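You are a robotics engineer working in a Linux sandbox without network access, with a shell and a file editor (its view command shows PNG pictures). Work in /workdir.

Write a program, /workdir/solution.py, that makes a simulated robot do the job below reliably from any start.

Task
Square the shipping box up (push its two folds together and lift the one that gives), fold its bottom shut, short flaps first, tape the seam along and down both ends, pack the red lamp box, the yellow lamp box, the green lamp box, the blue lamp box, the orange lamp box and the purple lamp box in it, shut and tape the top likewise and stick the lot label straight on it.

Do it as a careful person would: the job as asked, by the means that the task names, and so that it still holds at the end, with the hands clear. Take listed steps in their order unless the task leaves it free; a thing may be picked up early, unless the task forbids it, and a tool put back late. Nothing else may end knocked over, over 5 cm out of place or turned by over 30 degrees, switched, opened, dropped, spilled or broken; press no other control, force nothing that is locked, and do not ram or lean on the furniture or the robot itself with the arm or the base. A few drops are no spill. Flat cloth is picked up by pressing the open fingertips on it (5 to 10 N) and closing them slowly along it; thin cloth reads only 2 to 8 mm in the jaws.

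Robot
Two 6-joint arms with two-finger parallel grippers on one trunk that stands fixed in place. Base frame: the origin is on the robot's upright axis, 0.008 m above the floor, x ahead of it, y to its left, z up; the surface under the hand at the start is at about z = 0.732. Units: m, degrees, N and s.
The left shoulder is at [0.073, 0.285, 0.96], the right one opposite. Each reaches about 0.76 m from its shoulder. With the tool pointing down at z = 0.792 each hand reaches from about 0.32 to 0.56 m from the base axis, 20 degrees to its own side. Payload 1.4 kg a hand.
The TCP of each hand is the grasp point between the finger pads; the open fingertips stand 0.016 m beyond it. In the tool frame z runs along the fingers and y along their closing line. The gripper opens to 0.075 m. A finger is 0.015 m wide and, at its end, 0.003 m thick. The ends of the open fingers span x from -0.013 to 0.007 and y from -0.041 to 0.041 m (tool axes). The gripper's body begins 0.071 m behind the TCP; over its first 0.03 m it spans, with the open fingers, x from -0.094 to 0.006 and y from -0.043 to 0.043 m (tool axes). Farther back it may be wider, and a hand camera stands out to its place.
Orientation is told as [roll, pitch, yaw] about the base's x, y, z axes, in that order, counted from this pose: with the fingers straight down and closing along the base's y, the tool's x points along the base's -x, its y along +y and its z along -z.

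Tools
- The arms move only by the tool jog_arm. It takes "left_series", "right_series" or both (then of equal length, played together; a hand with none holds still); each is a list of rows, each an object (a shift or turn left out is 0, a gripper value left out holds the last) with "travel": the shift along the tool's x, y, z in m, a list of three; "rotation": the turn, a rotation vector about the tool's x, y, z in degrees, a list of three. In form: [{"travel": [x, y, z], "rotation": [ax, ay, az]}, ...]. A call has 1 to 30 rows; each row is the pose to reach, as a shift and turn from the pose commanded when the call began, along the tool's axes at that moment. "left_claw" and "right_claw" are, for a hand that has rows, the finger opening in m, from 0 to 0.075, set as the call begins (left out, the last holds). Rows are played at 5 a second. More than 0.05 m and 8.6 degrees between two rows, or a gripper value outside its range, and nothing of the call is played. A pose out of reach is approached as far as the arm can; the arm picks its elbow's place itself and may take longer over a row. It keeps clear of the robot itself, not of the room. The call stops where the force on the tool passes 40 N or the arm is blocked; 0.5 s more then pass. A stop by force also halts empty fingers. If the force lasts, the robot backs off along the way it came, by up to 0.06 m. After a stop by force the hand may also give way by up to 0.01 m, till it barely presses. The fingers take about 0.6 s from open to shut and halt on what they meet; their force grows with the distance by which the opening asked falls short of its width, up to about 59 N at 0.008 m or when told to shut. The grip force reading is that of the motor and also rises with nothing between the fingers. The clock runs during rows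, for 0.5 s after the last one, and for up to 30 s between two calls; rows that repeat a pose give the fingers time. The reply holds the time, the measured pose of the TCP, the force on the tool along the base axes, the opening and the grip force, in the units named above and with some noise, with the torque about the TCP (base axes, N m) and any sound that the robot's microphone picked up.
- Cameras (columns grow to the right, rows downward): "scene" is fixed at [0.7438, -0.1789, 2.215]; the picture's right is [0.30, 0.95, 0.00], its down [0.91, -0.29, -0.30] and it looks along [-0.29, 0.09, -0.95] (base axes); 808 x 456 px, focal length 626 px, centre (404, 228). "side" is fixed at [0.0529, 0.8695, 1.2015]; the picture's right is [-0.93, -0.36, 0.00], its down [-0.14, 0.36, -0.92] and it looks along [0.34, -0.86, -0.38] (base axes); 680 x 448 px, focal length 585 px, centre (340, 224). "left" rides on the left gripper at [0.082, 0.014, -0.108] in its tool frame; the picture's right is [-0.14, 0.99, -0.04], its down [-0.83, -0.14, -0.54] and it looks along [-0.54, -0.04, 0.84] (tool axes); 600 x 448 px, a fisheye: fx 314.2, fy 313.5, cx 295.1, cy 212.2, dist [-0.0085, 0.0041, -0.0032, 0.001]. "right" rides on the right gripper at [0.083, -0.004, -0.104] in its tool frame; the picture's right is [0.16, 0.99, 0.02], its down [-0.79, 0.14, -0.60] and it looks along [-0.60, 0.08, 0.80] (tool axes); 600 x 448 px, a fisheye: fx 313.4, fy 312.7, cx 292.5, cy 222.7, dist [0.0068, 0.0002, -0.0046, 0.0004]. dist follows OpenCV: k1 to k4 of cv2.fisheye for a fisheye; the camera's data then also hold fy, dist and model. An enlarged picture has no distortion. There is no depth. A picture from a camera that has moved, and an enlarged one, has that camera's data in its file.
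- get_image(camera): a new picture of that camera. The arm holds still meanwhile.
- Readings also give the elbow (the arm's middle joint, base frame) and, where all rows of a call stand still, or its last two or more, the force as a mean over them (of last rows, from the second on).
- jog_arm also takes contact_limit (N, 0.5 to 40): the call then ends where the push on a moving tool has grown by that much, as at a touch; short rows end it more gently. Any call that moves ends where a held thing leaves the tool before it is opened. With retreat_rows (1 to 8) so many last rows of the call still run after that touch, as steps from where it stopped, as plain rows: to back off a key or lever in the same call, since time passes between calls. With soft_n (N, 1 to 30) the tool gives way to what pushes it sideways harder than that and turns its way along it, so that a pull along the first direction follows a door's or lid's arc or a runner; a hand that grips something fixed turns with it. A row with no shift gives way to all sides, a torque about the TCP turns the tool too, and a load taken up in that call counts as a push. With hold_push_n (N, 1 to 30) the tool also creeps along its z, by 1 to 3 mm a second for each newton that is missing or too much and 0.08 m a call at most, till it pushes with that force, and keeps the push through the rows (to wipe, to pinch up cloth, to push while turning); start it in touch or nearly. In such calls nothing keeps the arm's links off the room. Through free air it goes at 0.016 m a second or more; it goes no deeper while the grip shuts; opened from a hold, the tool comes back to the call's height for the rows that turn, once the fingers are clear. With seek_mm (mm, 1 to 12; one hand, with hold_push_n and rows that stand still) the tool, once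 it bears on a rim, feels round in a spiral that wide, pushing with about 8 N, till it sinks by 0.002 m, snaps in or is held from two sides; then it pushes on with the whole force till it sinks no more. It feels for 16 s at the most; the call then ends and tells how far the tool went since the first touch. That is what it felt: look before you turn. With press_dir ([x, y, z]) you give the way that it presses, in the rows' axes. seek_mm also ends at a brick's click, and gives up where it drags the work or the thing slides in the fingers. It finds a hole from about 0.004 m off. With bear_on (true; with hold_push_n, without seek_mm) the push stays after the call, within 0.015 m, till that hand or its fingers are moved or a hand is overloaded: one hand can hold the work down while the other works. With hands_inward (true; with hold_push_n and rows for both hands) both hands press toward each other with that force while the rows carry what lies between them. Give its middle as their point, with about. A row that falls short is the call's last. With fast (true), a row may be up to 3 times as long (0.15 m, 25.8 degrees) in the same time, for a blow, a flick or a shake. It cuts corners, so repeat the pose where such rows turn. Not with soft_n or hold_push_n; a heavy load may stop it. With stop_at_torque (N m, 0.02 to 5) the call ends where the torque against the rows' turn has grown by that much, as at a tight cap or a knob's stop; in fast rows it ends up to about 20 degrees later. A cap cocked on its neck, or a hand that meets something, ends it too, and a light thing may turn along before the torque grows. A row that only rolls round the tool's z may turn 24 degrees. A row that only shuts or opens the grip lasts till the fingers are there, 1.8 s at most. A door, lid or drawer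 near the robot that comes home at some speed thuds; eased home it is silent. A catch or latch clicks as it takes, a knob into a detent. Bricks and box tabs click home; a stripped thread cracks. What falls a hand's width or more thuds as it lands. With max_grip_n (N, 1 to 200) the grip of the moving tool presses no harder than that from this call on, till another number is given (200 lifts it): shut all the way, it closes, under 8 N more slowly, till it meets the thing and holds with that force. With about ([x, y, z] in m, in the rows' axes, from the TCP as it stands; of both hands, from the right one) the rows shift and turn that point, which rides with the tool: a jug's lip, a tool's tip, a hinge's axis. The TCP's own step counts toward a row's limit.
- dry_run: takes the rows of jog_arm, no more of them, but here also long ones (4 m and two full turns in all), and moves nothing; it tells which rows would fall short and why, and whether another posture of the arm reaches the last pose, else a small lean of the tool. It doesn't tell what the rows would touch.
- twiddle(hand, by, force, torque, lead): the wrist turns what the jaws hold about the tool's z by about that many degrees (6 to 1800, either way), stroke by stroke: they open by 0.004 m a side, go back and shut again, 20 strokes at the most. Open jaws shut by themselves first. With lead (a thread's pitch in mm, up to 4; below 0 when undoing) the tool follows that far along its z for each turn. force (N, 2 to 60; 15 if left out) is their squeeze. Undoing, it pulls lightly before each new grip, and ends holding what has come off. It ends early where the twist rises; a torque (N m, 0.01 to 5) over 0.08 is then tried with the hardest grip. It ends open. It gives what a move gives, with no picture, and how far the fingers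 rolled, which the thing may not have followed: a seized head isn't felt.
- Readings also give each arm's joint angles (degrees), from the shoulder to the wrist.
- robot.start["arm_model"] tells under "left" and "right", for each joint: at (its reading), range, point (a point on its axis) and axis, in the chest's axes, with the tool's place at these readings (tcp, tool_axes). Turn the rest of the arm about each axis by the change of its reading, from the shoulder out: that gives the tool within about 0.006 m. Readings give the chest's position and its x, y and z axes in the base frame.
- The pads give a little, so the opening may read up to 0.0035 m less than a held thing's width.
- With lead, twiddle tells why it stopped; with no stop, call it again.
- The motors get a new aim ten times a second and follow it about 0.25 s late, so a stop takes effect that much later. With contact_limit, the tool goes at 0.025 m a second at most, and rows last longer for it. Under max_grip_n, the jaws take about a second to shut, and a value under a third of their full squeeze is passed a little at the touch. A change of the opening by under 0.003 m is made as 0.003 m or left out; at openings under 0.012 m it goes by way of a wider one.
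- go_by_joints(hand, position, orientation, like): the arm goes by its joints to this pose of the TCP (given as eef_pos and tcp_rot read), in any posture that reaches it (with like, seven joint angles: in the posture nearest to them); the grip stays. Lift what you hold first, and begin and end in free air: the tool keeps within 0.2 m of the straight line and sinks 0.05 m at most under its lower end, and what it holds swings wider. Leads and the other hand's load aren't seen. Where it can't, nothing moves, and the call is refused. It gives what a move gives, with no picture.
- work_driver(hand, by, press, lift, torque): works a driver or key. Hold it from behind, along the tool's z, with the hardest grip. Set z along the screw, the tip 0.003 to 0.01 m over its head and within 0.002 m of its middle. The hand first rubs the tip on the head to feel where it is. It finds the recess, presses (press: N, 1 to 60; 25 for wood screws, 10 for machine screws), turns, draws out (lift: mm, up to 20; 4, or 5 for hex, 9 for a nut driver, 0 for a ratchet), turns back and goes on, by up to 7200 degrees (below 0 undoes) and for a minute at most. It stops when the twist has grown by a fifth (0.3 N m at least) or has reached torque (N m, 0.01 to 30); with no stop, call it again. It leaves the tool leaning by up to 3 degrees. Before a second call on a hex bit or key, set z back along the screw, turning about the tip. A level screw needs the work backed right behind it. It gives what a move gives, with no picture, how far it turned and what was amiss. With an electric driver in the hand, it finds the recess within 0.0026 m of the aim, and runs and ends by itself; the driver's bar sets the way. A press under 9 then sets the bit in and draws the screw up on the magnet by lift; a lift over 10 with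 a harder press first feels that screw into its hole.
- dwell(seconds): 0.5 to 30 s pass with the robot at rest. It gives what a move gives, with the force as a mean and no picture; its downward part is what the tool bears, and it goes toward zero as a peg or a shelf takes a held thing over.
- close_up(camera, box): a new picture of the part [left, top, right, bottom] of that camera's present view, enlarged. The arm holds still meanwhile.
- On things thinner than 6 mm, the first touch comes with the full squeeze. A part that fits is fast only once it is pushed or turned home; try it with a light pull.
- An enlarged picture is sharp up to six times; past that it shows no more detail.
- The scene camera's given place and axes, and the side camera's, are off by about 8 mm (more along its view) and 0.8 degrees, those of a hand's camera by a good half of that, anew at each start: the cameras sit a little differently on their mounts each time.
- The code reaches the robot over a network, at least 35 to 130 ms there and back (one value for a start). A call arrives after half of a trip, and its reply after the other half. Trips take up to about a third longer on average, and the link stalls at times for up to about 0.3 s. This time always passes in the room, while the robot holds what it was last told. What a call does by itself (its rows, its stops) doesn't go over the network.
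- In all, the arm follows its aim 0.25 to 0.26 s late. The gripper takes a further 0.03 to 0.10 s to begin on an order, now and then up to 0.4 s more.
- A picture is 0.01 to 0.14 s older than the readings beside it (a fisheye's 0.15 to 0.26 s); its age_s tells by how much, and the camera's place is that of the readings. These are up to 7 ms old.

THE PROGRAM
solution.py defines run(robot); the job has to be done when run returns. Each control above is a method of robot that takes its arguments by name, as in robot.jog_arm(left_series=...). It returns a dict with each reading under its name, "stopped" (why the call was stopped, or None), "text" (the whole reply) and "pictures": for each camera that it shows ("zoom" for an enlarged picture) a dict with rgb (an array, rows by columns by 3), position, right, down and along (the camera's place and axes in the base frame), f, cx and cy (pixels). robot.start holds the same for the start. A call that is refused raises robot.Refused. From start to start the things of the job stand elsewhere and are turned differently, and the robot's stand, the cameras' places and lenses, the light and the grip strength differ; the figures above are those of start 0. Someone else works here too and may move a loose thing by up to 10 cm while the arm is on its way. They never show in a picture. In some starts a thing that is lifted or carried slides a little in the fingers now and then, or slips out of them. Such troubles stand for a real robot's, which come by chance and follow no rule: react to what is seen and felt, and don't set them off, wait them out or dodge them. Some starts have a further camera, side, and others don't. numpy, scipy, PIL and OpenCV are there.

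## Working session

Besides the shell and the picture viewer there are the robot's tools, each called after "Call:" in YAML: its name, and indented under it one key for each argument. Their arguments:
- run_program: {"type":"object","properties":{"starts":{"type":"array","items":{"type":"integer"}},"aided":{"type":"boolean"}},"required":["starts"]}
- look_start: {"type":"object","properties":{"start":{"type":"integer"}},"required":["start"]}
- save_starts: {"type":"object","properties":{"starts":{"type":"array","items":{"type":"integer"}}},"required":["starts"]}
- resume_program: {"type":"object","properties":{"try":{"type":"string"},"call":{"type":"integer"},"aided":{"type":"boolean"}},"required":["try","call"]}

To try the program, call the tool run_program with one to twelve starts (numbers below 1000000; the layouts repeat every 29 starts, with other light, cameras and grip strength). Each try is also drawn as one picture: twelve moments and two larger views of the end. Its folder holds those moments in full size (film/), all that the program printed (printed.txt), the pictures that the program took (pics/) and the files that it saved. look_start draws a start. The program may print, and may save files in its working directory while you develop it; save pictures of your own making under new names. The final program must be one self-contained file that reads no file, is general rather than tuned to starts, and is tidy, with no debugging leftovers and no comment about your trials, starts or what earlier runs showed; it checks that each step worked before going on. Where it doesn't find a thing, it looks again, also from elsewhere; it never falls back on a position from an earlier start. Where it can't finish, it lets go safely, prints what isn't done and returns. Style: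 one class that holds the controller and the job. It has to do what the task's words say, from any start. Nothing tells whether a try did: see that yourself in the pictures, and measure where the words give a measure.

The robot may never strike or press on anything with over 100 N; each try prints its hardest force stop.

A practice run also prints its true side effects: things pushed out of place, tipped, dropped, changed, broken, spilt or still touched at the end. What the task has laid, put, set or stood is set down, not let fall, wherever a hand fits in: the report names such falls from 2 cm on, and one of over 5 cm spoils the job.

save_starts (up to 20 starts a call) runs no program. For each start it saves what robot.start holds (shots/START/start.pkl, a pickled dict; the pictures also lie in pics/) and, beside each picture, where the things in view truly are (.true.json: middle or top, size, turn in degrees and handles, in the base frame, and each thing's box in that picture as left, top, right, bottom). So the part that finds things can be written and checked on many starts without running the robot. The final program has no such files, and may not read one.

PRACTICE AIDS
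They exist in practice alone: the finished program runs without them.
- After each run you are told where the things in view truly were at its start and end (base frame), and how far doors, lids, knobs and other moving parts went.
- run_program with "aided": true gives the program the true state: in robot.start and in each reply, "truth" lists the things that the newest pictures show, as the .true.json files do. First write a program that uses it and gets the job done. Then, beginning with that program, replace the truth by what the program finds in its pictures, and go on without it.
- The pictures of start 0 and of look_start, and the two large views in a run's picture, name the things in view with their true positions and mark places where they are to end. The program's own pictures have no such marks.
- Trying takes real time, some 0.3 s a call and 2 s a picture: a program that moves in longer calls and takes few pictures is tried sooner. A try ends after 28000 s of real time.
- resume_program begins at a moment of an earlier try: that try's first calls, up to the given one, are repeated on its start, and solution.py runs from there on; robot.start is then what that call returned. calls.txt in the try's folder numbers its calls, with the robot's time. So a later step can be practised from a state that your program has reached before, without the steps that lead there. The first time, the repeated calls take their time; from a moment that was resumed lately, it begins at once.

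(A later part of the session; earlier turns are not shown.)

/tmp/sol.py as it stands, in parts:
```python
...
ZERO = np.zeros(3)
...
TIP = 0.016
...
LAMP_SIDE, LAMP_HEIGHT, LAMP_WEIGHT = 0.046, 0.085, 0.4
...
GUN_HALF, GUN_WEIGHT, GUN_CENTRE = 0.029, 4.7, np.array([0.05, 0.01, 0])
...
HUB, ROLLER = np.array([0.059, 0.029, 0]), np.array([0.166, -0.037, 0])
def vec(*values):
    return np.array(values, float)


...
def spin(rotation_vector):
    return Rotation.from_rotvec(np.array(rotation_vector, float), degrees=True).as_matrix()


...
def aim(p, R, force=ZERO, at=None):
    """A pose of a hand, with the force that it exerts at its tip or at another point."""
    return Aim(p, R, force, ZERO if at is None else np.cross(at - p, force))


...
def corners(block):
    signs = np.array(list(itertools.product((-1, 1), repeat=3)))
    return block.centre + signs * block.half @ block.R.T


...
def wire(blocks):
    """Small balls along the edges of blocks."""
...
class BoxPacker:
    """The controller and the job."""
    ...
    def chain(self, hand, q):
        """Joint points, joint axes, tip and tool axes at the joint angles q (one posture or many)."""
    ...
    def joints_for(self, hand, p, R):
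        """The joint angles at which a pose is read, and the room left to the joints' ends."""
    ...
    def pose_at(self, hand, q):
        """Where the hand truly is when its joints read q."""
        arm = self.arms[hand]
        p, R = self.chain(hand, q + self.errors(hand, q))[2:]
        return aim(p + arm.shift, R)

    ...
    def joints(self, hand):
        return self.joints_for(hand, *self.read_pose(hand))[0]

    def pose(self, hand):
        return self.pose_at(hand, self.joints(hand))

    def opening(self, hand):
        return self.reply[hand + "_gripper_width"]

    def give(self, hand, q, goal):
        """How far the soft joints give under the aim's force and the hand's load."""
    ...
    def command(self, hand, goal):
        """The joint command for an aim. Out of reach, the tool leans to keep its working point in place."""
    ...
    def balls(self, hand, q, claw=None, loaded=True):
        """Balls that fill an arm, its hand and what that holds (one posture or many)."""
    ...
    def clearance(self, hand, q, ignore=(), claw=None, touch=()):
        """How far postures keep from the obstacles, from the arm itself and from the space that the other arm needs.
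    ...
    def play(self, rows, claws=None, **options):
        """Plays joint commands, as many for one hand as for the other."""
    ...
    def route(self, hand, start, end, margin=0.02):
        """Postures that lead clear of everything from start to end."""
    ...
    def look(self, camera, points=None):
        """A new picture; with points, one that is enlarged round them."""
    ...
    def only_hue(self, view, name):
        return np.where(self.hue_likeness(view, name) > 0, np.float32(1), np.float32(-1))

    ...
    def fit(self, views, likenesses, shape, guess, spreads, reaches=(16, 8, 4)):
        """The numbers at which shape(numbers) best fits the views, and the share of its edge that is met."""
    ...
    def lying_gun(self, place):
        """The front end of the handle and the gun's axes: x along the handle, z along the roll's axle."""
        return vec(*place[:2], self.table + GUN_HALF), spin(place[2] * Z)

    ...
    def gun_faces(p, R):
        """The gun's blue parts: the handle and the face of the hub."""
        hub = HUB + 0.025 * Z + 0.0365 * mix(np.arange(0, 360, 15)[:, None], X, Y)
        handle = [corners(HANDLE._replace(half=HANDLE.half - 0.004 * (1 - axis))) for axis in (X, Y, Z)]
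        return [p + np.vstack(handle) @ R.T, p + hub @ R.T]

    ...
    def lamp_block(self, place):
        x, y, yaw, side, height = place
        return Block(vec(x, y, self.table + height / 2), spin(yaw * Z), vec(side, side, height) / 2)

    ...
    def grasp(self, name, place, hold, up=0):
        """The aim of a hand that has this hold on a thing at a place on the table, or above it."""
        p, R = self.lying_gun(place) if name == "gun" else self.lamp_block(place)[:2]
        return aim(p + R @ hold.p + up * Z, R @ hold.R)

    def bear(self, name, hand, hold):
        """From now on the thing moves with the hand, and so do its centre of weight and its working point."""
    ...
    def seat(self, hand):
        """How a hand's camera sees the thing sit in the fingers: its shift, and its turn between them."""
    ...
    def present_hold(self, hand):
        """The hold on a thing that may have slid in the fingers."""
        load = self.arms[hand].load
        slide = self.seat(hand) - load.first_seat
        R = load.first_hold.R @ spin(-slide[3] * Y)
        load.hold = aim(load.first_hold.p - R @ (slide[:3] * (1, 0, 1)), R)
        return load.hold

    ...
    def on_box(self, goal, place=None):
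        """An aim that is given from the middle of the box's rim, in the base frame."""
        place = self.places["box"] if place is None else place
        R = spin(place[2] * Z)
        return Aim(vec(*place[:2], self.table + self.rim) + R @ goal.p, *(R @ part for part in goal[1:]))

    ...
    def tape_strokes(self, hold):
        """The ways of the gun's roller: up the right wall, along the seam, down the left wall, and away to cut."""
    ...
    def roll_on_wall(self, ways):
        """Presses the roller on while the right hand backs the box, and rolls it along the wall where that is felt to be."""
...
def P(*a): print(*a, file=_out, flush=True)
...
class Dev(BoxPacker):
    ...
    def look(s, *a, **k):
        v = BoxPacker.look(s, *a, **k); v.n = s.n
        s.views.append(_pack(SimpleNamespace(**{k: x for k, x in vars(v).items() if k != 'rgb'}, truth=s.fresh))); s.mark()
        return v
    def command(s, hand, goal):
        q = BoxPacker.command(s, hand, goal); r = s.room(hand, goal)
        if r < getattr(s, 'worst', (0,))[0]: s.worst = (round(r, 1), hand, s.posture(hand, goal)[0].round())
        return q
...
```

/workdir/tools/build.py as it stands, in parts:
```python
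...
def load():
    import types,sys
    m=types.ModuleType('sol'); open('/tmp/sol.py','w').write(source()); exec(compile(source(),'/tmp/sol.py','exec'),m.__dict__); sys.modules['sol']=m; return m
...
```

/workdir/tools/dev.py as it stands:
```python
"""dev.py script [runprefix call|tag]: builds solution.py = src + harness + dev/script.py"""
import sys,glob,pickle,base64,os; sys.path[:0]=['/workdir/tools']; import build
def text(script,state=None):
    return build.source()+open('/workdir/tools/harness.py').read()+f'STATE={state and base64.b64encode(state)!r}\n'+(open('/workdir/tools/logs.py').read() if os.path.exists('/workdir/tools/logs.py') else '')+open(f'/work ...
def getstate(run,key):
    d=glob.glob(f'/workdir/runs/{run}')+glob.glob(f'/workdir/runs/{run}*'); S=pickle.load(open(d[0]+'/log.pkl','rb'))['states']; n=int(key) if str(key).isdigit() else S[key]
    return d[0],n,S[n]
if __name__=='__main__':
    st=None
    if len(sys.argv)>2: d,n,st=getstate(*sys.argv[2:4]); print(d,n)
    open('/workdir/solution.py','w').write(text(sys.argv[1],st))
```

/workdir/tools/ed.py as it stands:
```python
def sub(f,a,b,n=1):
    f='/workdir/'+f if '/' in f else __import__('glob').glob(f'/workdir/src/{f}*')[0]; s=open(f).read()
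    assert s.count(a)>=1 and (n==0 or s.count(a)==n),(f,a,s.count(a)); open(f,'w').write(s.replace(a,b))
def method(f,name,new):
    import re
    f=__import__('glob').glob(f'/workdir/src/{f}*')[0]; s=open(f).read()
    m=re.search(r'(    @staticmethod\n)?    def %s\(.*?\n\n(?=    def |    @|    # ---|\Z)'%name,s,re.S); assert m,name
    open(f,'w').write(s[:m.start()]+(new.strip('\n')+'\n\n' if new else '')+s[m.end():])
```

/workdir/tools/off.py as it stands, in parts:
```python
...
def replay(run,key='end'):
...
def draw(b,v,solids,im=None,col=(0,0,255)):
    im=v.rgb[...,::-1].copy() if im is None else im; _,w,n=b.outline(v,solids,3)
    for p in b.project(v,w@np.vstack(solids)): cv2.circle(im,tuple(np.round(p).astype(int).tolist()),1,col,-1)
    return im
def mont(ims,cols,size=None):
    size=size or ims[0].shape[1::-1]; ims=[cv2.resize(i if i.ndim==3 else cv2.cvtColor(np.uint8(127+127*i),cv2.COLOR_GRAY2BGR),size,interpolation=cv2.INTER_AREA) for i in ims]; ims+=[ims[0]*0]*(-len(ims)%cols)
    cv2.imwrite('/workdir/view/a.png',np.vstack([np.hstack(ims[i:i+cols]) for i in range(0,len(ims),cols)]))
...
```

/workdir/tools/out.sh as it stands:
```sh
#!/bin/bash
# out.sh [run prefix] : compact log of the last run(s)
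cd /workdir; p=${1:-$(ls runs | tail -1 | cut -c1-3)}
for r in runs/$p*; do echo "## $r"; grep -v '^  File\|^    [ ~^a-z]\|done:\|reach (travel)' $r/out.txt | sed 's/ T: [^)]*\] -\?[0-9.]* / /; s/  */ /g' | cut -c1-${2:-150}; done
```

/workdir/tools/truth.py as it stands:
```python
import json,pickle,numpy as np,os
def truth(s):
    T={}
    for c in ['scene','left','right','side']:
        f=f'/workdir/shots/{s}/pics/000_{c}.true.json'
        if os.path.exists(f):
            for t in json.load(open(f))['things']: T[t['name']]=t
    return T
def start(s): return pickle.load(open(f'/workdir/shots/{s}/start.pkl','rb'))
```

View /workdir/view/a.png

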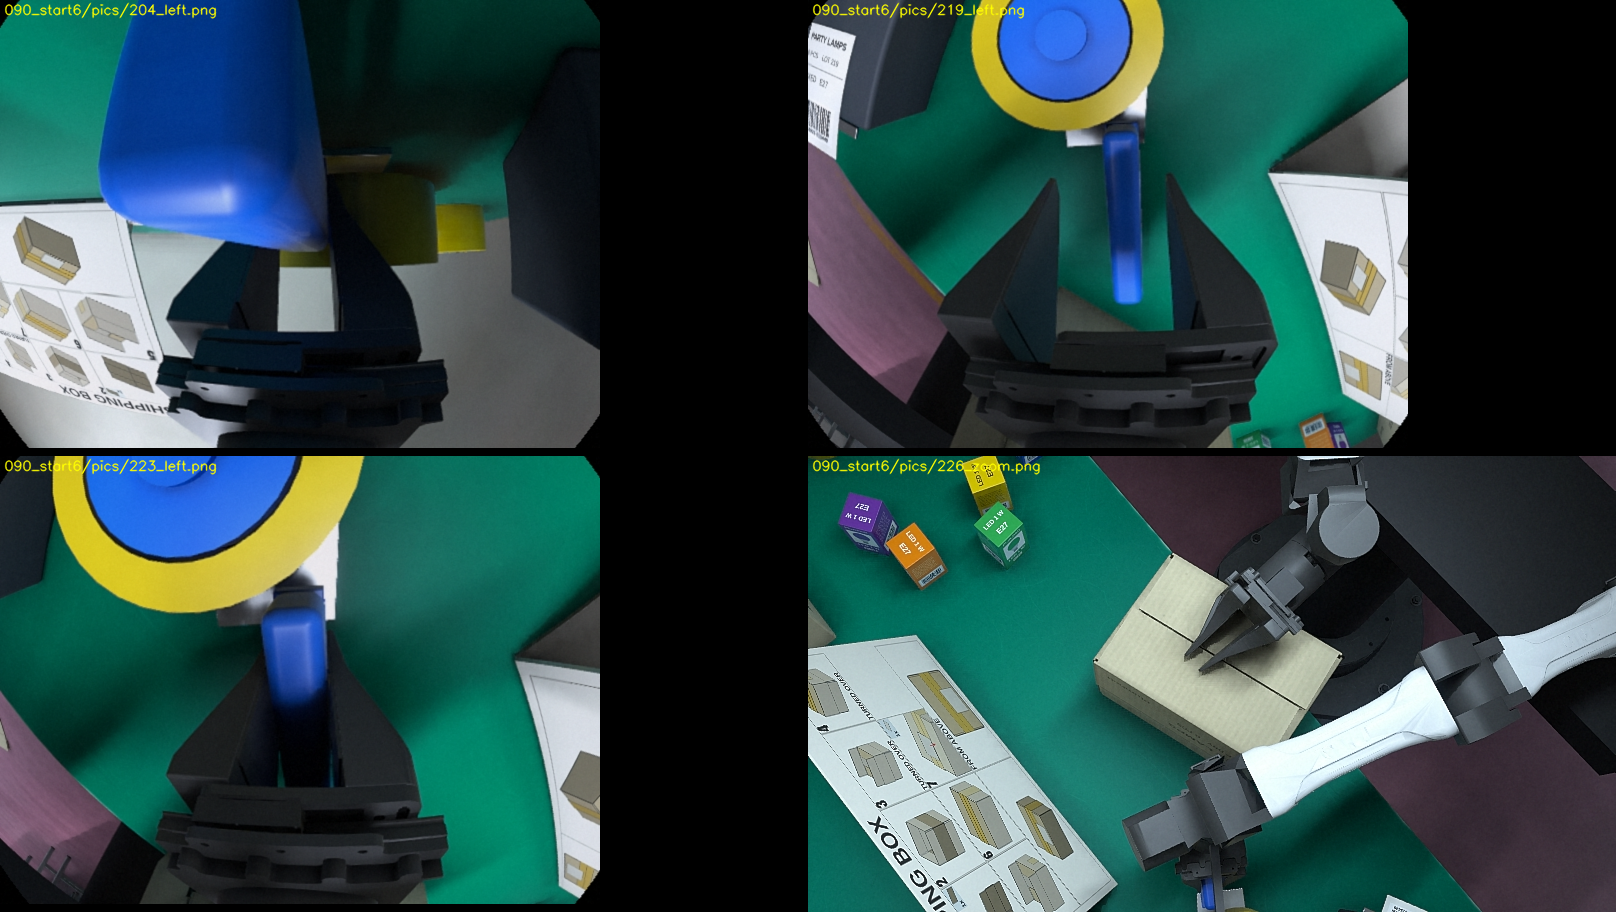

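```bash
cd /workdir && cat tools/off.py && cat > /tmp/r1.py <<'E'
from off import *
d,n,st=dev.getstate('090',187)
b=Dev(SimpleNamespace(start={}),pickle.loads(zlib.decompress(st)))
hold=b.arms['left'].load.hold
goal=b.on_box(b.tape_strokes(hold).start[0])
arm=b.arms['left']
import time;t=time.time()
end=b.command('left',goal); sag=b.give('left',end,goal)
way=b.route('left',b.joints('left'),end-sag); print(time.time()-t)
print(b.joints('left').round()); 
for q in way: print(q.round(), b.pose_at('left',q).p)
class R:
    def jog_arm(s,**k):
        rows=k['left_series']
        o,ax=b.chain('left',Q0)[2:]
        for i,r in enumerate(rows[:16]):
            Rr=ax@spin(r['rotation']); p=o-TIP*ax[:,2]+ax@r['travel']+TIP*Rr[:,2]
            q=b.joints_for('left',p,Rr)[0]; bl=b.balls('left',q); gb=bl[-len(arm.load.balls):]
            G=Rr@hold.R.T
            print(i+1,q.round(),p.round(3),'gun low',round(gb[:,2].min()-b.table,3),'clear',round(float(b.clearance('left',q)),3),'gunx',G[:,0].round(2),'gunz',G[:,2].round(2))
        raise SystemExit
Q0=arm.commanded.copy(); b.robot=R()
way=[np.clip(q+b.give('left',q,goal),arm.low,arm.high) for q in way[:-1]]+[end]
BoxPacker.play(b,{'left':way})
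E
./py /tmp/r1.py
```

```text
"""offline access: from off import *; b,views=replay(run[,key])"""
import sys,os,glob,types; sys.path[:0]=['/workdir/tools']; import build,dev
os.makedirs('/tmp/dry',exist_ok=True); os.chdir('/tmp/dry')
_src=build.source()+open('/workdir/tools/harness.py').read(); open('/tmp/sol.py','w').write(_src); exec(compile(_src,'/tmp/sol.py','exec'))
def replay(run,key='end'):
    d,n,st=dev.getstate(run,key); b=Dev(SimpleNamespace(start={}),pickle.loads(zlib.decompress(st)))
    if not hasattr(b,"card"): b.card=dict.fromkeys(b.lenses,b.colours["card"])
    V=_unpack(pickle.load(open(d+'/log.pkl','rb'))['views'])
    F=sorted([f for f in glob.glob(d+'/pics/*.png') if '/000_' not in f],key=lambda f:int(f.split('/')[-1].split('_')[0]))[-len(V):]
    for v,f in zip(V,F):
        v.rgb=cv2.imread(f)[...,::-1].copy()
        if not hasattr(v,'postures'): c=Dev(SimpleNamespace(start={}),pickle.loads(zlib.decompress(dev.getstate(run,v.n)[2]))); v.postures=[(h,c.joints(h),.075) for h in HANDS]
    return b,V
def draw(b,v,solids,im=None,col=(0,0,255)):
    im=v.rgb[...,::-1].copy() if im is None else im; _,w,n=b.outline(v,solids,3)
    for p in b.project(v,w@np.vstack(solids)): cv2.circle(im,tuple(np.round(p).astype(int).tolist()),1,col,-1)
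    return im
def mont(ims,cols,size=None):
    size=size or ims[0].shape[1::-1]; ims=[cv2.resize(i if i.ndim==3 else cv2.cvtColor(np.uint8(127+127*i),cv2.COLOR_GRAY2BGR),size,interpolation=cv2.INTER_AREA) for i in ims]; ims+=[ims[0]*0]*(-len(ims)%cols)
    cv2.imwrite('/workdir/view/a.png',np.vstack([np.hstack(ims[i:i+cols]) for i in range(0,len(ims),cols)]))
import truth as T
def shot(n):
    """a packer on a saved start whose looks give the start pictures"""
    import dry2
    b=Dev(dry2.Fake(T.start(n))); b.truth=T.truth(n); b.table=min(t['foot_top_z'][0] for t in b.truth.values() if 'foot_top_z' in t)
    return b
def calibrated(run):
    b,V=replay(run); f=f'/tmp/cal_{run}.pkl'
    if not os.path.exists(f): b.flat,m=b.adjust(V[3:],b.flat); pickle.dump(b.state(),open(f,'wb'))
    b=Dev(SimpleNamespace(start={}),pickle.loads(zlib.decompress(pickle.load(open(f,'rb'))))); return b,V
def scene(n):
    """a surveyed packer for a saved start, on the kinematic stand-in"""
    b=shot(n); v=b.look('scene'); b.learn_card_colour(v); f=f'/workdir/shots/{n}/scene.pkl'; t=b.truth
    if not os.path.exists(f):
        i=t['shipping box inside']; pl={'carton':vec(*(vec(*i['top'])+.049*mix(i['yaw']+90,X,Y))[:2],i['yaw'])}; A=[];B=[]
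        def pair(p,q,z): 
            if p is not None and np.linalg.norm(p[:2]-q[:2])<.045: A.append(b.project(v,vec(*p[:2],z))); B.append(vec(*q[:2],z))
        pair(b.spot_carton(v,pl['carton'],.06),pl['carton'],b.table+.01)
        l=t['lot label']; pl['label']=vec(*l['centre'][:2],l['yaw'],.075); pair(b.spot_label(v,pl['label'],.06),pl['label'],b.table+.075)
        for k in HUES:
            l=t.get(k+' lamp box') or T.truth((n+29)%58).get(k+' lamp box') if n<11 or n>28 else t.get(k+' lamp box')
            if l: pl[k]=vec(*l['centre'][:2],l['yaw'],*l['size'][1:]); pair(b.spot_lamp(k,v,pl[k],.05),pl[k],b.table+pl[k][4])
        def r(x): b.camera_errors['scene']=x*(.008,.008,.015,.6,.6,.6); return np.r_[(b.project(v,np.array(B))-A).ravel(),x]
        r(least_squares(r,np.zeros(6),loss='soft_l1').x)
        g=b.spot_gun(v,vec(.46,.33,0),.28)
        if n==12: g=replay('076_start12')[0].places['gun']
        if n==23: c,V=calibrated('075_start23'); g=c.spot_gun(V[1],vec(.46,.33,0),.28)
        if g is None: sh=lambda p:b.gun_faces(*b.lying_gun(p)); g=b.search(v,b.hue_likeness(v,'blue'),sh,vec(.46,.33,0),.28,np.arange(-90,90,3))[0]
        pl['gun']=g; pickle.dump((b.camera_errors['scene'],pl),open(f,'wb'))
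    b.camera_errors['scene'],pl=pickle.load(open(f,'rb'))
    for k,p in pl.items(): b.note(k,p)
    b.map_table([v]); b.top_view=b.sample(v.rgb,b.project(v,b.patch(vec(.5,0,b.table),.4,.75,.0038)))[::-1,::-1,::-1].copy()
    for h in HANDS: b.stand_back(h)
    return b
def plot(b,blocks,col=(0,0,255),im=None):
    im=b.top_view if im is None else im
    for k in blocks: c=corners(k); cv2.polylines(im,[cv2.convexHull(np.int32(np.c_[.75-c[:,1],.9-c[:,0]]/.0038))],True,col)
    return im
def label(im,t): cv2.putText(im,str(t),(3,im.shape[0]-5),0,.42,(255,255,255)); return im
def pretend(b):
    """stand-in that finds things where it believes them to be, and logs the worst room and gap of all moves"""
    b.locate=lambda name,hand,*a,**k:b.places[name]; b.things_moved=lambda:False; b.expect=b.follow_box=b.peek=b.mark=lambda *a,**k:None; b.seat=lambda h:np.zeros(4); b.roller_miss=lambda:ZERO; b.look=lambda *a:None; b.log=[]; mv=b.move; fo=b.fold; b.short=b.peek; b.fold=lambda *a:fo(*a) or True
    def move(ways,*a,**k):
        rows=b.between(ways,.02,8); mv(ways,*a,**k); f=[f for f in traceback.extract_stack() if f.filename=='/tmp/sol.py' and f.name not in('move_both','work','fold','unroll','roll_on_wall')][-1]; who=(__import__('re').findall(r'strokes(\.\w+)',f.line)+[f.name])[0]
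        Q={h:np.array([b.posture(h,g)[0] for g in rows[h]]) for h in ways}
        for h in ways:
            room=min(b.room(h,g) for g in rows[h]); B=b.balls(h,Q[h])[:,2:]
            gaps={n:min(block_gap(B,x).min() for x in bl) for n,bl in b.obstacles.items() if n not in('carton','box','table')}
            gaps['clutter']=b.gap(B,list(b.obstacles)).min(); o=OTHER[h]; C=[b.command(h,g) for g in rows[h]]
            gaps['arm']=min(ball_gap(b.balls(h,q,None,False),b.balls(o,b.command(o,rows[o][i]) if o in ways else b.arms[o].commanded,None,False)) for i,q in enumerate(C))-.02
            gaps['load']=min(ball_gap(b.balls(h,q),b.balls(o,Q[o][i] if o in ways else b.posture(o,b.arms[o].goal)[0])) for i,q in enumerate(Q[h]))
            gaps['table']=block_gap(B,b.obstacles['table'][0]).min()+.012
            n=min(gaps,key=gaps.get); b.log.append((who,h,room,n,gaps[n]))
    b.move=move; b.opening=lambda h:getattr(b,'W',0.021); return b
def issues(b,skip=()):
    o={}
    for who,h,room,n,g in b.log:
        if room<0: k=f'{who}/{h[0]}/room'; o[k]=min(o.get(k,0),round(room))
        if g<.004 and (who,n) not in skip: k=f'{who}/{h[0]}/{n}'; o[k]=min(o.get(k,9),round(g*1000))
    return ' '.join(f'{k}:{v}' for k,v in o.items())
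def squared(n,fresh=False):
    """a stand-in packer after the squaring"""
    import dry2
    f=f'/workdir/shots/{n}/squared.pkl'; b=pretend(scene(n))
    if fresh or not os.path.exists(f):
        b.crack_open=lambda p:0; b.home=b.places['gun']; b.shift_gun(b.parking_place()); b.square_up(); pickle.dump((b.places,b.home),open(f,'wb'))
    pl,b.home=pickle.load(open(f,'rb'))
    for k,p in pl.items(): b.note(k,p)
    b.log=[]; return b
8.65783143043518
[  16.   71.   38.   67.  101. -106.]
[ 21.  55.  28.  65. 114. -52.] [0.6283 0.192  0.9904]
[ 33.  20.  51. -23. 174.  40.] [0.5217 0.2094 1.3998]
[ 56.  40.  55.  27. 157.  45.] [ 0.5061 -0.0858  1.0816]
1 [  16.   67.   35.   66.  106. -101.] [0.632 0.23  0.836] gun low 0.091 clear 0.023 gunx [0.43 0.89 0.1 ] gunz [-0.17 -0.03  0.98]
2 [ 17.  65.  34.  66. 108. -95.] [0.636 0.227 0.86 ] gun low 0.109 clear 0.026 gunx [0.34 0.93 0.12] gunz [-0.24 -0.03  0.97]
3 [ 18.  64.  34.  66. 109. -89.] [0.639 0.224 0.884] gun low 0.126 clear 0.031 gunx [0.25 0.96 0.12] gunz [-0.32 -0.03  0.95]
4 [ 18.  62.  33.  65. 111. -83.] [0.64  0.22  0.907] gun low 0.143 clear 0.04 gunx [0.16 0.98 0.1 ] gunz [-0.39 -0.03  0.92]
5 [ 19.  60.  32.  65. 112. -78.] [0.641 0.217 0.931] gun low 0.159 clear 0.053 gunx [0.07 1.   0.07] gunz [-0.46 -0.03  0.89]
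6 [ 19.  59.  31.  65. 114. -72.] [0.64  0.213 0.954] gun low 0.174 clear 0.048 gunx [-0.02  1.    0.03] gunz [-0.53 -0.04  0.85]
7 [ 20.  57.  30.  64. 115. -66.] [0.638 0.209 0.976] gun low 0.189 clear 0.043 gunx [-0.1   0.99 -0.03] gunz [-0.59 -0.04  0.8 ]
8 [ 21.  55.  29.  64. 116. -60.] [0.636 0.205 0.999] gun low 0.199 clear 0.042 gunx [-0.18  0.98 -0.09] gunz [-0.65 -0.05  0.75]
9 [ 21.  53.  28.  64. 118. -54.] [0.633 0.201 1.021] gun low 0.209 clear 0.06 gunx [-0.24  0.95 -0.17] gunz [-0.71 -0.05  0.7 ]
10 [ 22.  52.  28.  60. 120. -51.] [0.638 0.198 1.037] gun low 0.214 clear 0.068 gunx [-0.28  0.93 -0.24] gunz [-0.77 -0.07  0.64]
11 [ 22.  51.  29.  57. 122. -47.] [0.642 0.195 1.054] gun low 0.22 clear 0.069 gunx [-0.31  0.9  -0.31] gunz [-0.82 -0.08  0.57]
12 [ 23.  49.  30.  53. 124. -43.] [0.645 0.192 1.071] gun low 0.226 clear 0.07 gunx [-0.32  0.86 -0.39] gunz [-0.86 -0.1   0.49]
13 [ 23.  48.  31.  50. 126. -39.] [0.648 0.189 1.088] gun low 0.234 clear 0.07 gunx [-0.33  0.82 -0.47] gunz [-0.9  -0.12  0.42]
14 [ 24.  47.  32.  46. 128. -36.] [0.65  0.186 1.105] gun low 0.243 clear 0.071 gunx [-0.32  0.77 -0.55] gunz [-0.93 -0.15  0.34]
15 [ 24.  45.  33.  43. 130. -32.] [0.651 0.183 1.122] gun low 0.253 clear 0.068 gunx [-0.3   0.72 -0.63] gunz [-0.95 -0.17  0.26]
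16 [ 25.  44.  33.  39. 132. -28.] [0.651 0.181 1.14 ] gun low 0.266 clear 0.067 gunx [-0.28  0.66 -0.7 ] gunz [-0.96 -0.2   0.19]Traceback (most recent call last):
  File "/tmp/sol.py", line 1694, in call
    try: r = BoxPacker.call(s, tool, **k)
             ~~~~~~~~~~~~~~^^^^^^^^^^^^^^
  File "/tmp/sol.py", line 373, in call
    reply = getattr(self.robot, tool)(**arguments)
  File "/tmp/r1.py", line 21, in jog_arm
    raise SystemExit
SystemExit

During handling of the above exception, another exception occurred:

Traceback (most recent call last):
  File "/tmp/r1.py", line 24, in <module>
    BoxPacker.play(b,{'left':way})
    ~~~~~~~~~~~~~~^^^^^^^^^^^^^^^^
  File "/tmp/sol.py", line 411, in play
    reply = self.call("jog_arm", **arguments, **options)
  File "/tmp/sol.py", line 1695, in call
    except s.robot.Refused as e: P(f'[{s.n}] REFUSED', tool, str(e)[:150]); raise
           ^^^^^^^^^^^^^^^
AttributeError: 'R' object has no attribute 'Refused'
```

```bash
cd /workdir && ls dev && ./py - <<'E'
import ed
ed.sub('65','self.roll_on_wall({"left": strokes.up})','self.roll_on_wall({"left": strokes.up, "right": strokes.back_top})')
E
cat > dev/d9.py <<'E'
def main(s):
    arm=s.arms['left']; q0=arm.commanded.copy(); q1=vec(21,53,28,64,118,-54.); q2=vec(25,44,33,39,132,-28.)
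    for q in [*np.linspace(q0,q1,4)[1:],*np.linspace(q1,q2,4)[1:]]:
        s.play({'left':[q]}); P(s.reply['clock'],s.opening('left'),s.reply['left_grasp_force'],s.pose('left').p); s.seat('left')
        if s.opening('left')<.01: break
E
./py tools/dev.py d9 090 187
```

```text
d1.py
d2.py
d3.py
d4.py
d5.py
d7.py
/workdir/runs/090_start6 187
```

Call:
resume_program:
  try: "090_start6"
  call: 187
  aided: true

```text
start 6: the program ran to its end; ended at 393 s after 18 calls; force stops 0; side effects: small carton back bottom is still touched; sc gun is still touched; small carton front bottom is still touched; picture: runs/091_start6/film.png
truly, at the start (base frame, m): red lamp box middle [0.498, -0.524, 0.777], turned 70.0 degrees; shipping box inside top [0.45, -0.009, 0.813], turned -81.0 degrees; yellow lamp box middle [0.495, -0.355, 0.777], turned -109.0 degrees; green lamp box middle [0.524, -0.287, 0.777], turned -173.0 degrees; blue lamp box middle [0.408, -0.385, 0.777], turned 87.0 degrees; orange lamp box middle [0.627, -0.336, 0.777], turned 89.0 degrees; purple lamp box middle [0.648, -0.413, 0.777], turned -55.0 degrees; lot label middle [0.488, 0.412, 0.809], turned -63.0 degrees; shipping box left bottom flap middle [0.404, 0.019, 0.743], turned to 0.0 degrees (shut 90.0, open 0.0); shipping box front bottom flap middle [0.406, -0.016, 0.736], turned to 0.0 degrees (shut 90.0, open 0.0); shipping box right bottom flap middle [0.44, -0.198, 0.739], turned to -0.0 degrees (shut 90.0, open 0.0); shipping box back bottom flap middle [0.43, -0.164, 0.745], turned to 0.0 degrees (shut 90.0, open 0.0); shipping box left wall middle [0.493, 0.034, 0.743], turned to 2.0 degrees (shut 90.0, open 0.0); shipping box back wall middle [0.523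, -0.149, 0.745], turned to 178.0 degrees (shut 90.0, open 0.0); shipping box left top flap middle [0.581, 0.049, 0.743], turned to 0.0 degrees (shut 90.0, open 0.0); shipping box front top flap middle [0.591, 0.015, 0.736], turned to 0.0 degrees (shut 90.0, open 0.0)
truly, at the end (base frame, m): shipping box middle [0.377, 0.017, 0.866], turned -73.0 degrees; red lamp box middle [0.498, -0.524, 0.777], turned 70.0 degrees; shipping box inside top [0.45, 0.04, 0.915], turned -73.0 degrees; yellow lamp box middle [0.495, -0.355, 0.777], turned -109.0 degrees; green lamp box middle [0.524, -0.287, 0.777], turned -173.0 degrees; blue lamp box middle [0.408, -0.385, 0.777], turned 87.0 degrees; orange lamp box middle [0.627, -0.336, 0.777], turned 89.0 degrees; purple lamp box middle [0.648, -0.413, 0.777], turned -55.0 degrees; lot label middle [0.488, 0.412, 0.809], turned -63.0 degrees; shipping box back bottom flap middle [0.489, 0.045, 0.921], turned to 90.3 degrees (shut 90.0, open 0.0); shipping box front bottom flap middle [0.414, 0.028, 0.923], turned to 88.5 degrees (shut 90.0, open 0.0); shipping box right bottom flap middle [0.475, -0.033, 0.918], turned to 90.0 degrees (shut 90.0, open 0.0); blue tape gun middle [0.617, 0.186, 1.067], turned 115.0 degrees; shipping box left bottom flap middle [0.428, 0.106, 0.918], turned to 90.0 degrees (shut 90.0, open 0.0); shipping box back wall middle [0.526, 0.056, 0.866], turned to 92.6 degrees (shut 90.0, open 0.0); shipping box right wall middle [0.485, -0.07, 0.866], turned to 87.4 degrees (shut 90.0, open 0.0)
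truly, parts that move: shipping box left bottom flap turns from 90 (shut) to 0 (open) degrees: 0 at the start, 0 to 115.2 on the way, 90 at the end; shipping box front bottom flap turns from 90 (shut) to 0 (open) degrees: 0 at the start, -4.5 to 90.3 on the way, 88.5 at the end; shipping box right bottom flap turns from 90 (shut) to 0 (open) degrees: -0 at the start, -0 to 108.7 on the way, 90 at the end; shipping box back bottom flap turns from 90 (shut) to 0 (open) degrees: 0 at the start, -0.4 to 90.3 on the way, 90.3 at the end; shipping box left wall turns from 90 (shut) to 0 (open) degrees: 2 at the start, 2 to 87.4 on the way, 87.4 at the end; shipping box back wall turns from 90 (shut) to 0 (open) degrees: 178 at the start, 92.3 to 178 on the way, 92.6 at the end; shipping box left top flap turns from 90 (shut) to 0 (open) degrees: 0 at the start, 0 to 1.2 on the way, 1.2 at the end; shipping box front top flap turns from 90 (shut) to 0 (open) degrees: 0 at the start, 0 to 1.2 on the way, 1.2 at the end
```

```bash
cd /workdir && bash tools/out.sh
```

```text
## runs/091_start6
378.6 0.0218 57.0 [0.6275 0.2181 0.8503]
 seat gun [0.0028 0.0024 0.0035 4.9224] 0.78
381.2 0.0218 57.3 [0.6327 0.2079 0.922 ]
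 seat gun [0.0022 0.0031 0.0002 2.9831] 0.76
384.0 0.0218 56.9 [0.6285 0.1983 0.994 ]
 seat gun [ 0.0017 0.0031 -0.0013 1.7412] 0.78
386.8 0.0218 56.4 [0.6414 0.1885 1.0317]
 seat gun [ 0.0011 0.0033 -0.0033 0.3541] 0.82
389.4 0.0218 56.9 [0.649 0.1804 1.0647]
 seat gun [ 0.0007 0.0036 -0.0054 -0.8625] 0.82
392.1 0.0218 56.7 [0.6518 0.1704 1.1053]
 seat gun [ 0.0009 0.0036 -0.0062 -1.3302] 0.83
== [205] t=393.2 end
```

```bash
cd /workdir && cat > dev/d9.py <<'E'
def main(s):
    arm=s.arms['left']; q0=arm.commanded.copy(); q1=vec(21,53,28,64,118,-54.); q2=vec(25,44,33,39,132,-28.)
    for i in range(4):
      for w in ([q1,q2],[q1,q0]):
        s.play({'left':w}); P(s.reply['clock'],s.opening('left'),s.reply['left_grasp_force'],s.pose('left').p); s.seat('left')
        if s.opening('left')<.01: return
E
./py tools/dev.py d9 090 187
```

```text
/workdir/runs/090_start6 187
```

Call:
resume_program:
  try: "090_start6"
  call: 187
  aided: true

```text
start 6: the program ran to its end; ended at 419 s after 24 calls; force stops 0; side effects: small carton back bottom is still touched; sc gun is still touched; small carton front bottom is still touched; picture: runs/092_start6/film.png
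truly, at the start (base frame, m): red lamp box middle [0.498, -0.524, 0.777], turned 70.0 degrees; shipping box inside top [0.45, -0.009, 0.813], turned -81.0 degrees; yellow lamp box middle [0.495, -0.355, 0.777], turned -109.0 degrees; green lamp box middle [0.524, -0.287, 0.777], turned -173.0 degrees; blue lamp box middle [0.408, -0.385, 0.777], turned 87.0 degrees; orange lamp box middle [0.627, -0.336, 0.777], turned 89.0 degrees; purple lamp box middle [0.648, -0.413, 0.777], turned -55.0 degrees; lot label middle [0.488, 0.412, 0.809], turned -63.0 degrees; shipping box left bottom flap middle [0.404, 0.019, 0.743], turned to 0.0 degrees (shut 90.0, open 0.0); shipping box front bottom flap middle [0.406, -0.016, 0.736], turned to 0.0 degrees (shut 90.0, open 0.0); shipping box right bottom flap middle [0.44, -0.198, 0.739], turned to -0.0 degrees (shut 90.0, open 0.0); shipping box back bottom flap middle [0.43, -0.164, 0.745], turned to 0.0 degrees (shut 90.0, open 0.0); shipping box left wall middle [0.493, 0.034, 0.743], turned to 2.0 degrees (shut 90.0, open 0.0); shipping box back wall middle [0.523, -0.149, 0.745], turned to 178.0 degrees (shut 90.0, open 0.0); shipping box left top flap middle [0.581, 0.049, 0.743], turned to 0.0 degrees (shut 90.0, open 0.0); shipping box front top flap middle [0.591, 0.015, 0.736], turned to 0.0 degrees (shut 90.0, open 0.0)
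truly, at the end (base frame, m): shipping box middle [0.377, 0.017, 0.866], turned -73.0 degrees; red lamp box middle [0.498, -0.524, 0.777], turned 70.0 degrees; shipping box inside top [0.451, 0.04, 0.915], turned -73.0 degrees; yellow lamp box middle [0.495, -0.355, 0.777], turned -109.0 degrees; green lamp box middle [0.524, -0.287, 0.777], turned -173.0 degrees; blue lamp box middle [0.408, -0.385, 0.777], turned 87.0 degrees; orange lamp box middle [0.627, -0.336, 0.777], turned 89.0 degrees; purple lamp box middle [0.648, -0.413, 0.777], turned -55.0 degrees; lot label middle [0.488, 0.412, 0.809], turned -63.0 degrees; shipping box back bottom flap middle [0.489, 0.045, 0.921], turned to 90.3 degrees (shut 90.0, open 0.0); shipping box front bottom flap middle [0.414, 0.028, 0.923], turned to 88.4 degrees (shut 90.0, open 0.0); shipping box right bottom flap middle [0.475, -0.033, 0.918], turned to 90.0 degrees (shut 90.0, open 0.0); blue tape gun middle [0.625, 0.27, 0.802], turned 56.0 degrees; shipping box left bottom flap middle [0.428, 0.106, 0.918], turned to 90.0 degrees (shut 90.0, open 0.0); shipping box back wall middle [0.526, 0.056, 0.866], turned to 92.6 degrees (shut 90.0, open 0.0); shipping box right wall middle [0.485, -0.07, 0.866], turned to 87.4 degrees (shut 90.0, open 0.0)
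truly, parts that move: shipping box left bottom flap turns from 90 (shut) to 0 (open) degrees: 0 at the start, 0 to 90 on the way, 90 at the end; shipping box front bottom flap turns from 90 (shut) to 0 (open) degrees: 0 at the start, 0 to 88.5 on the way, 88.4 at the end; shipping box right bottom flap turns from 90 (shut) to 0 (open) degrees: -0 at the start, -0 to 90 on the way, 90 at the end; shipping box back bottom flap turns from 90 (shut) to 0 (open) degrees: 0 at the start, 0 to 90.3 on the way, 90.3 at the end; shipping box left wall turns from 90 (shut) to 0 (open) degrees: 2 at the start, 2 to 2 on the way, 2 at the end; shipping box back wall turns from 90 (shut) to 0 (open) degrees: 178 at the start, 92.6 to 178 on the way, 92.6 at the end; shipping box left top flap turns from 90 (shut) to 0 (open) degrees: 0 at the start, 0 to 0 on the way, 0 at the end; shipping box front top flap turns from 90 (shut) to 0 (open) degrees: 0 at the start, 0 to 0 on the way, 0 at the end
```

```bash
cd /workdir && bash tools/out.sh
```

```text
## runs/092_start6
381.4 0.0218 57.0 [0.6513 0.1715 1.1069]
 seat gun [0.0018 0.0012 0.0034 3.2934] 0.64
386.7 0.0218 57.3 [0.6141 0.2235 0.7871]
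 seat gun [0.0027 0.0018 0.0043 4.8015] 0.72
391.9 0.0218 56.9 [0.6516 0.1724 1.1051]
 seat gun [0.0027 0.0025 0.0026 3.7695] 0.74
397.0 0.0218 57.1 [0.6145 0.2226 0.7901]
 seat gun [0.0032 0.0026 0.0034 4.9153] 0.75
402.2 0.0218 56.9 [0.6516 0.1707 1.1048]
 seat gun [0.0023 0.0029 0.0004 2.6242] 0.77
407.4 0.0218 56.7 [0.6135 0.2235 0.7887]
 seat gun [0.0022 0.0033 0.0018 1.2481] 0.76
412.5 0.0218 57.3 [0.6514 0.1711 1.1033]
 seat gun [ 0.0013 0.0037 0.002 -3.6816] 0.76
417.7 0.0218 57.3 [0.6144 0.2228 0.7894]
 seat gun [-0.0006 0.0039 -0.0041 -7.5986] 0.84
== [211] t=418.8 end
```

```bash
cd /workdir && cat > /tmp/r2.py <<'E'
from off import *
for run in ('090','091','092'):
    b,V=replay(run)
    for v in V:
        g=v.truth.get('blue tape gun')
        if g and v.camera=='left':
            h=b.pose_at('left',v.q); print(run,v.n,((vec(*g['centre'])-h.p)@h.R*1000).round(1),{k:g[k] for k in g if k in('yaw','tilt','size')})
print(g)
E
./py /tmp/r2.py
```

```text
090 163 [17.5 15.  72.6] {'size': [0.307, 0.125, 0.058], 'yaw': 9.0, 'tilt': 0}
090 167 [-33.7  17.6  13.6] {'size': [0.307, 0.125, 0.058], 'yaw': 9.0, 'tilt': 0}
090 172 [-31.8  16.7  13.8] {'size': [0.307, 0.125, 0.058], 'yaw': 58.0, 'tilt': 1}
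090 180 [ 23.2 -15.1  70. ] {'size': [0.307, 0.125, 0.058], 'yaw': 57.0, 'tilt': 0}
090 184 [ 50.7 -17.7 -10.6] {'size': [0.307, 0.125, 0.058], 'yaw': 57.0, 'tilt': 0}
091 190 [ 50.1 -17.3  -9.8] {'size': [0.307, 0.125, 0.058], 'yaw': 74.0, 'tilt': 13}
091 193 [ 49.6 -17.7  -9.7] {'size': [0.307, 0.125, 0.058], 'yaw': 90.0, 'tilt': 27}
091 196 [ 50.  -18.1 -10.5] {'size': [0.307, 0.125, 0.058], 'yaw': 104.0, 'tilt': 41}
091 199 [ 49.4 -18.2 -10.6] {'size': [0.307, 0.125, 0.058], 'yaw': 110.0, 'tilt': 53}
091 202 [ 48.6 -17.6 -10.8] {'size': [0.307, 0.125, 0.058], 'yaw': 113.0, 'tilt': 64}
091 205 [ 49.8 -18.1  -9.8] {'size': [0.307, 0.125, 0.058], 'yaw': 115.0, 'tilt': 74}
092 190 [ 49.6 -18.8 -10. ] {'size': [0.307, 0.125, 0.058], 'yaw': 115.0, 'tilt': 74}
092 193 [ 47.6 -16.2 -10.6] {'size': [0.307, 0.125, 0.058], 'yaw': 57.0, 'tilt': 1}
092 196 [ 49.8 -18.4  -9.8] {'size': [0.307, 0.125, 0.058], 'yaw': 115.0, 'tilt': 74}
092 199 [ 48.3 -15.8 -10.2] {'size': [0.307, 0.125, 0.058], 'yaw': 57.0, 'tilt': 1}
092 202 [ 50.  -19.3 -10.6] {'size': [0.307, 0.125, 0.058], 'yaw': 115.0, 'tilt': 74}
092 205 [ 47.6 -16.3  -7.6] {'size': [0.307, 0.125, 0.058], 'yaw': 57.0, 'tilt': 3}
092 208 [ 48.8 -18.8  -2.5] {'size': [0.307, 0.125, 0.058], 'yaw': 105.0, 'tilt': 79}
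092 211 [ 47.4 -16.3  -3. ] {'size': [0.307, 0.125, 0.058], 'yaw': 56.0, 'tilt': 7}
{'name': 'blue tape gun', 'centre': [0.625, 0.27, 0.802], 'size': [0.307, 0.125, 0.058], 'yaw': 56.0, 'tilt': 7, 'foot_top_z': [0.754, 0.85], 'handles': [[0.588, 0.183, 0.813]]}
```

```bash
cd /workdir
./py - <<'E'
import ed
ed.method('50','bear','''    def bear(self, name, hand, hold):
        """From now on the thing moves with the hand, and so do its centre of weight and its working point."""
        place = self.places[name]
        if name == "gun":
            colour, weight, points, faces = "blue", GUN_WEIGHT, vec(GUN_CENTRE, ROLLER), self.gun_faces(*self.lying_gun(place))
        else:
            colour, weight, points, faces = name, LAMP_WEIGHT, vec(ZERO, ZERO), [corners(self.lamp_block(place))]
        p, R = self.grasp(name, place, hold)[:2]
        balls = wire(self.obstacles.pop(name))
        balls[:, :3] = (balls[:, :3] - p) @ R
        centre, point = (points - hold.p) @ hold.R
        load = SimpleNamespace(name=name, colour=colour, weight=weight, centre=centre, point=point, balls=balls,
                               faces=[(face - p) @ R for face in faces], first_hold=hold, hold=hold, slide=np.zeros(6))
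        self.arms[hand].load = load
        view = self.look(hand)
        for _ in range(3):
            load.faces = self.slid(load.faces, self.seat(view, (0.01, 0.005, 0.01, 3, 5, 3)))

    @staticmethod
    def slid(faces, slide):
        """Points of a held thing after a shift and a turn about the finger pads."""
        return [(face + TIP * Z) @ spin(slide[3:]).T - TIP * Z + slide[:3] for face in faces]
''')
ed.method('50','seat','''    def seat(self, view, spreads):
        """How far a hand's camera sees the thing slid in the fingers."""
        load, (p, R, _, _) = self.arms[view.camera].load, self.pose_at(view.camera, view.q)
        likeness = cv2.morphologyEx(self.only_hue(view, load.colour), cv2.MORPH_CLOSE, np.ones((9, 9)))
        slide, met = self.fit([view], [likeness], lambda slide: [p + face @ R.T for face in self.slid(load.faces, slide)],
                              load.slide, spreads, (48, 24, 12, 5))
        P("   seat", load.name, slide, round(met, 2))
        return slide if met > 0.4 else load.slide
''')
ed.method('50','present_hold','''    def present_hold(self, hand):
        """The hold on a thing that may have slid in the fingers."""
        load = self.arms[hand].load
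        load.slide = self.seat(self.look(hand), (0.004, 0.0005, 0.004, 0.5, 5, 1.5)) * (1, 0, 1, 0, 1, 0)
        R = load.first_hold.R @ spin(-load.slide[3:])
        load.hold = aim(load.first_hold.p - R @ self.slid([ZERO], load.slide)[0], R)
        return load.hold
''')
E
cat > /tmp/r2.py <<'E'
from off import *
import off
b0,V0=replay('090',184); v0=[v for v in V0 if v.n==184][0]
load=b0.arms['left'].load; load.slide=np.zeros(6)
off.P=lambda *a:print(*a)
for _ in range(3): load.faces=b0.slid(load.faces,b0.seat(v0,(0.01, 0.005, 0.01, 3, 5, 3)))
off.P=lambda *a:0
ims=[]
for run in ('091','092'):
    b,V=replay(run); load.slide=np.zeros(6)
    for v in V:
        g=v.truth.get('blue tape gun')
        if g and v.camera=='left':
            b0.look=lambda h:v; H=b0.present_hold('left')
            h=b.pose_at('left',v.q); print(run,v.n,((vec(*g['centre'])-h.p)@h.R*1000).round(1),((vec(*g['handles'][0])-h.p)@h.R*1000).round(1),'|',((vec(.0255,.021,0)-H.p)@H.R*1000).round(1),((vec(-.064,0,0)-H.p)@H.R*1000).round(1),load.slide)
            if v.n in(193,205,211): ims.append(draw(b0,v,[h.p+f@h.R.T for f in b0.slid(load.faces,load.slide)]))
mont(ims,3,(450,336))
E
./py /tmp/r2.py
```

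```text
   seat gun [-0.002  -0.0045 -0.0083  0.1312 -2.8226  4.938 ] 0.82
   seat gun [ 0.0001 -0.0003 -0.0008 -0.8076  0.2741  0.5423] 0.69
   seat gun [ 0.0001 -0.0002 -0.0001 -0.6285  0.4008  0.3343] 0.68
091 190 [ 50.1 -17.3  -9.8] [-41.8   0.3 -29.5] | [ 51.7 -21.   -8.9] [-35.8   0.  -27.7] [ 0.      0.      0.0001 -0.     -0.1023  0.    ]
091 193 [ 49.6 -17.7  -9.7] [-42.3  -1.1 -29.3] | [ 51.6 -21.   -9.2] [-35.7   0.  -29. ] [-0.      0.     -0.0008  0.     -0.7834  0.    ]
091 196 [ 50.  -18.1 -10.5] [-42.2  -1.  -29.9] | [ 51.3 -21.   -9.3] [-35.6   0.  -30.6] [-0.0001  0.     -0.0018  0.     -1.7701  0.    ]
091 199 [ 49.4 -18.2 -10.6] [-42.3  -1.4 -29.9] | [ 51.1 -21.   -9.3] [-35.7   0.  -31.2] [-0.0003  0.     -0.0022  0.     -2.1514  0.    ]
091 202 [ 48.6 -17.6 -10.8] [-42.1  -0.  -30.9] | [ 51.5 -21.   -9.3] [-35.5   0.  -30.3] [-0.      0.     -0.0016  0.     -1.5328  0.    ]
091 205 [ 49.8 -18.1  -9.8] [-42.1  -1.8 -29.6] | [ 50.4 -21.  -11. ] [-35.3   0.  -36.8] [-0.0006  0.     -0.0062  0.     -4.6999  0.    ]
092 190 [ 49.6 -18.8 -10. ] [-42.3  -1.8 -29.9] | [ 50.5 -21.  -10.9] [-35.6   0.  -35.2] [-0.0006  0.     -0.0052  0.     -3.7627  0.    ]
092 193 [ 47.6 -16.2 -10.6] [-43.4   0.6 -30.1] | [ 51.8 -21.   -9.3] [-35.6   0.  -28.7] [ 0.0002  0.     -0.0006 -0.     -0.524   0.    ]
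092 196 [ 49.8 -18.4  -9.8] [-41.  -2. -30.] | [ 50.4 -21.  -11. ] [-35.4   0.  -36.4] [-0.0006  0.     -0.0059  0.     -4.4646  0.    ]
092 199 [ 48.3 -15.8 -10.2] [-43.4   0.9 -30.9] | [ 51.8 -21.   -9.2] [-35.5   0.  -28.7] [ 0.0002  0.     -0.0006 -0.     -0.5864  0.    ]
092 202 [ 50.  -19.3 -10.6] [-41.8  -1.9 -30.6] | [ 50.5 -21.  -10.8] [-35.4   0.  -35.9] [-0.0005  0.     -0.0055  0.     -4.2495  0.    ]
092 205 [ 47.6 -16.3  -7.6] [-42.7   1.2 -32.1] | [ 52.  -21.   -4.8] [-35.1   0.  -25.4] [ 0.0005  0.      0.0031 -0.     -1.3222  0.    ]
092 208 [ 48.8 -18.8  -2.5] [-38.8  -1.8 -33.7] | [ 51.1 -21.   -0.2] [-34.    0.  -27.8] [ 0.0005  0.      0.0035  0.     -5.9659  0.    ]
092 211 [ 47.4 -16.3  -3. ] [-40.9   0.4 -34.5] | [ 52.1 -21.    1.8] [-34.4   0.  -21.1] [ 0.0008  0.      0.0084  0.     -2.8127 -0.    ]
```

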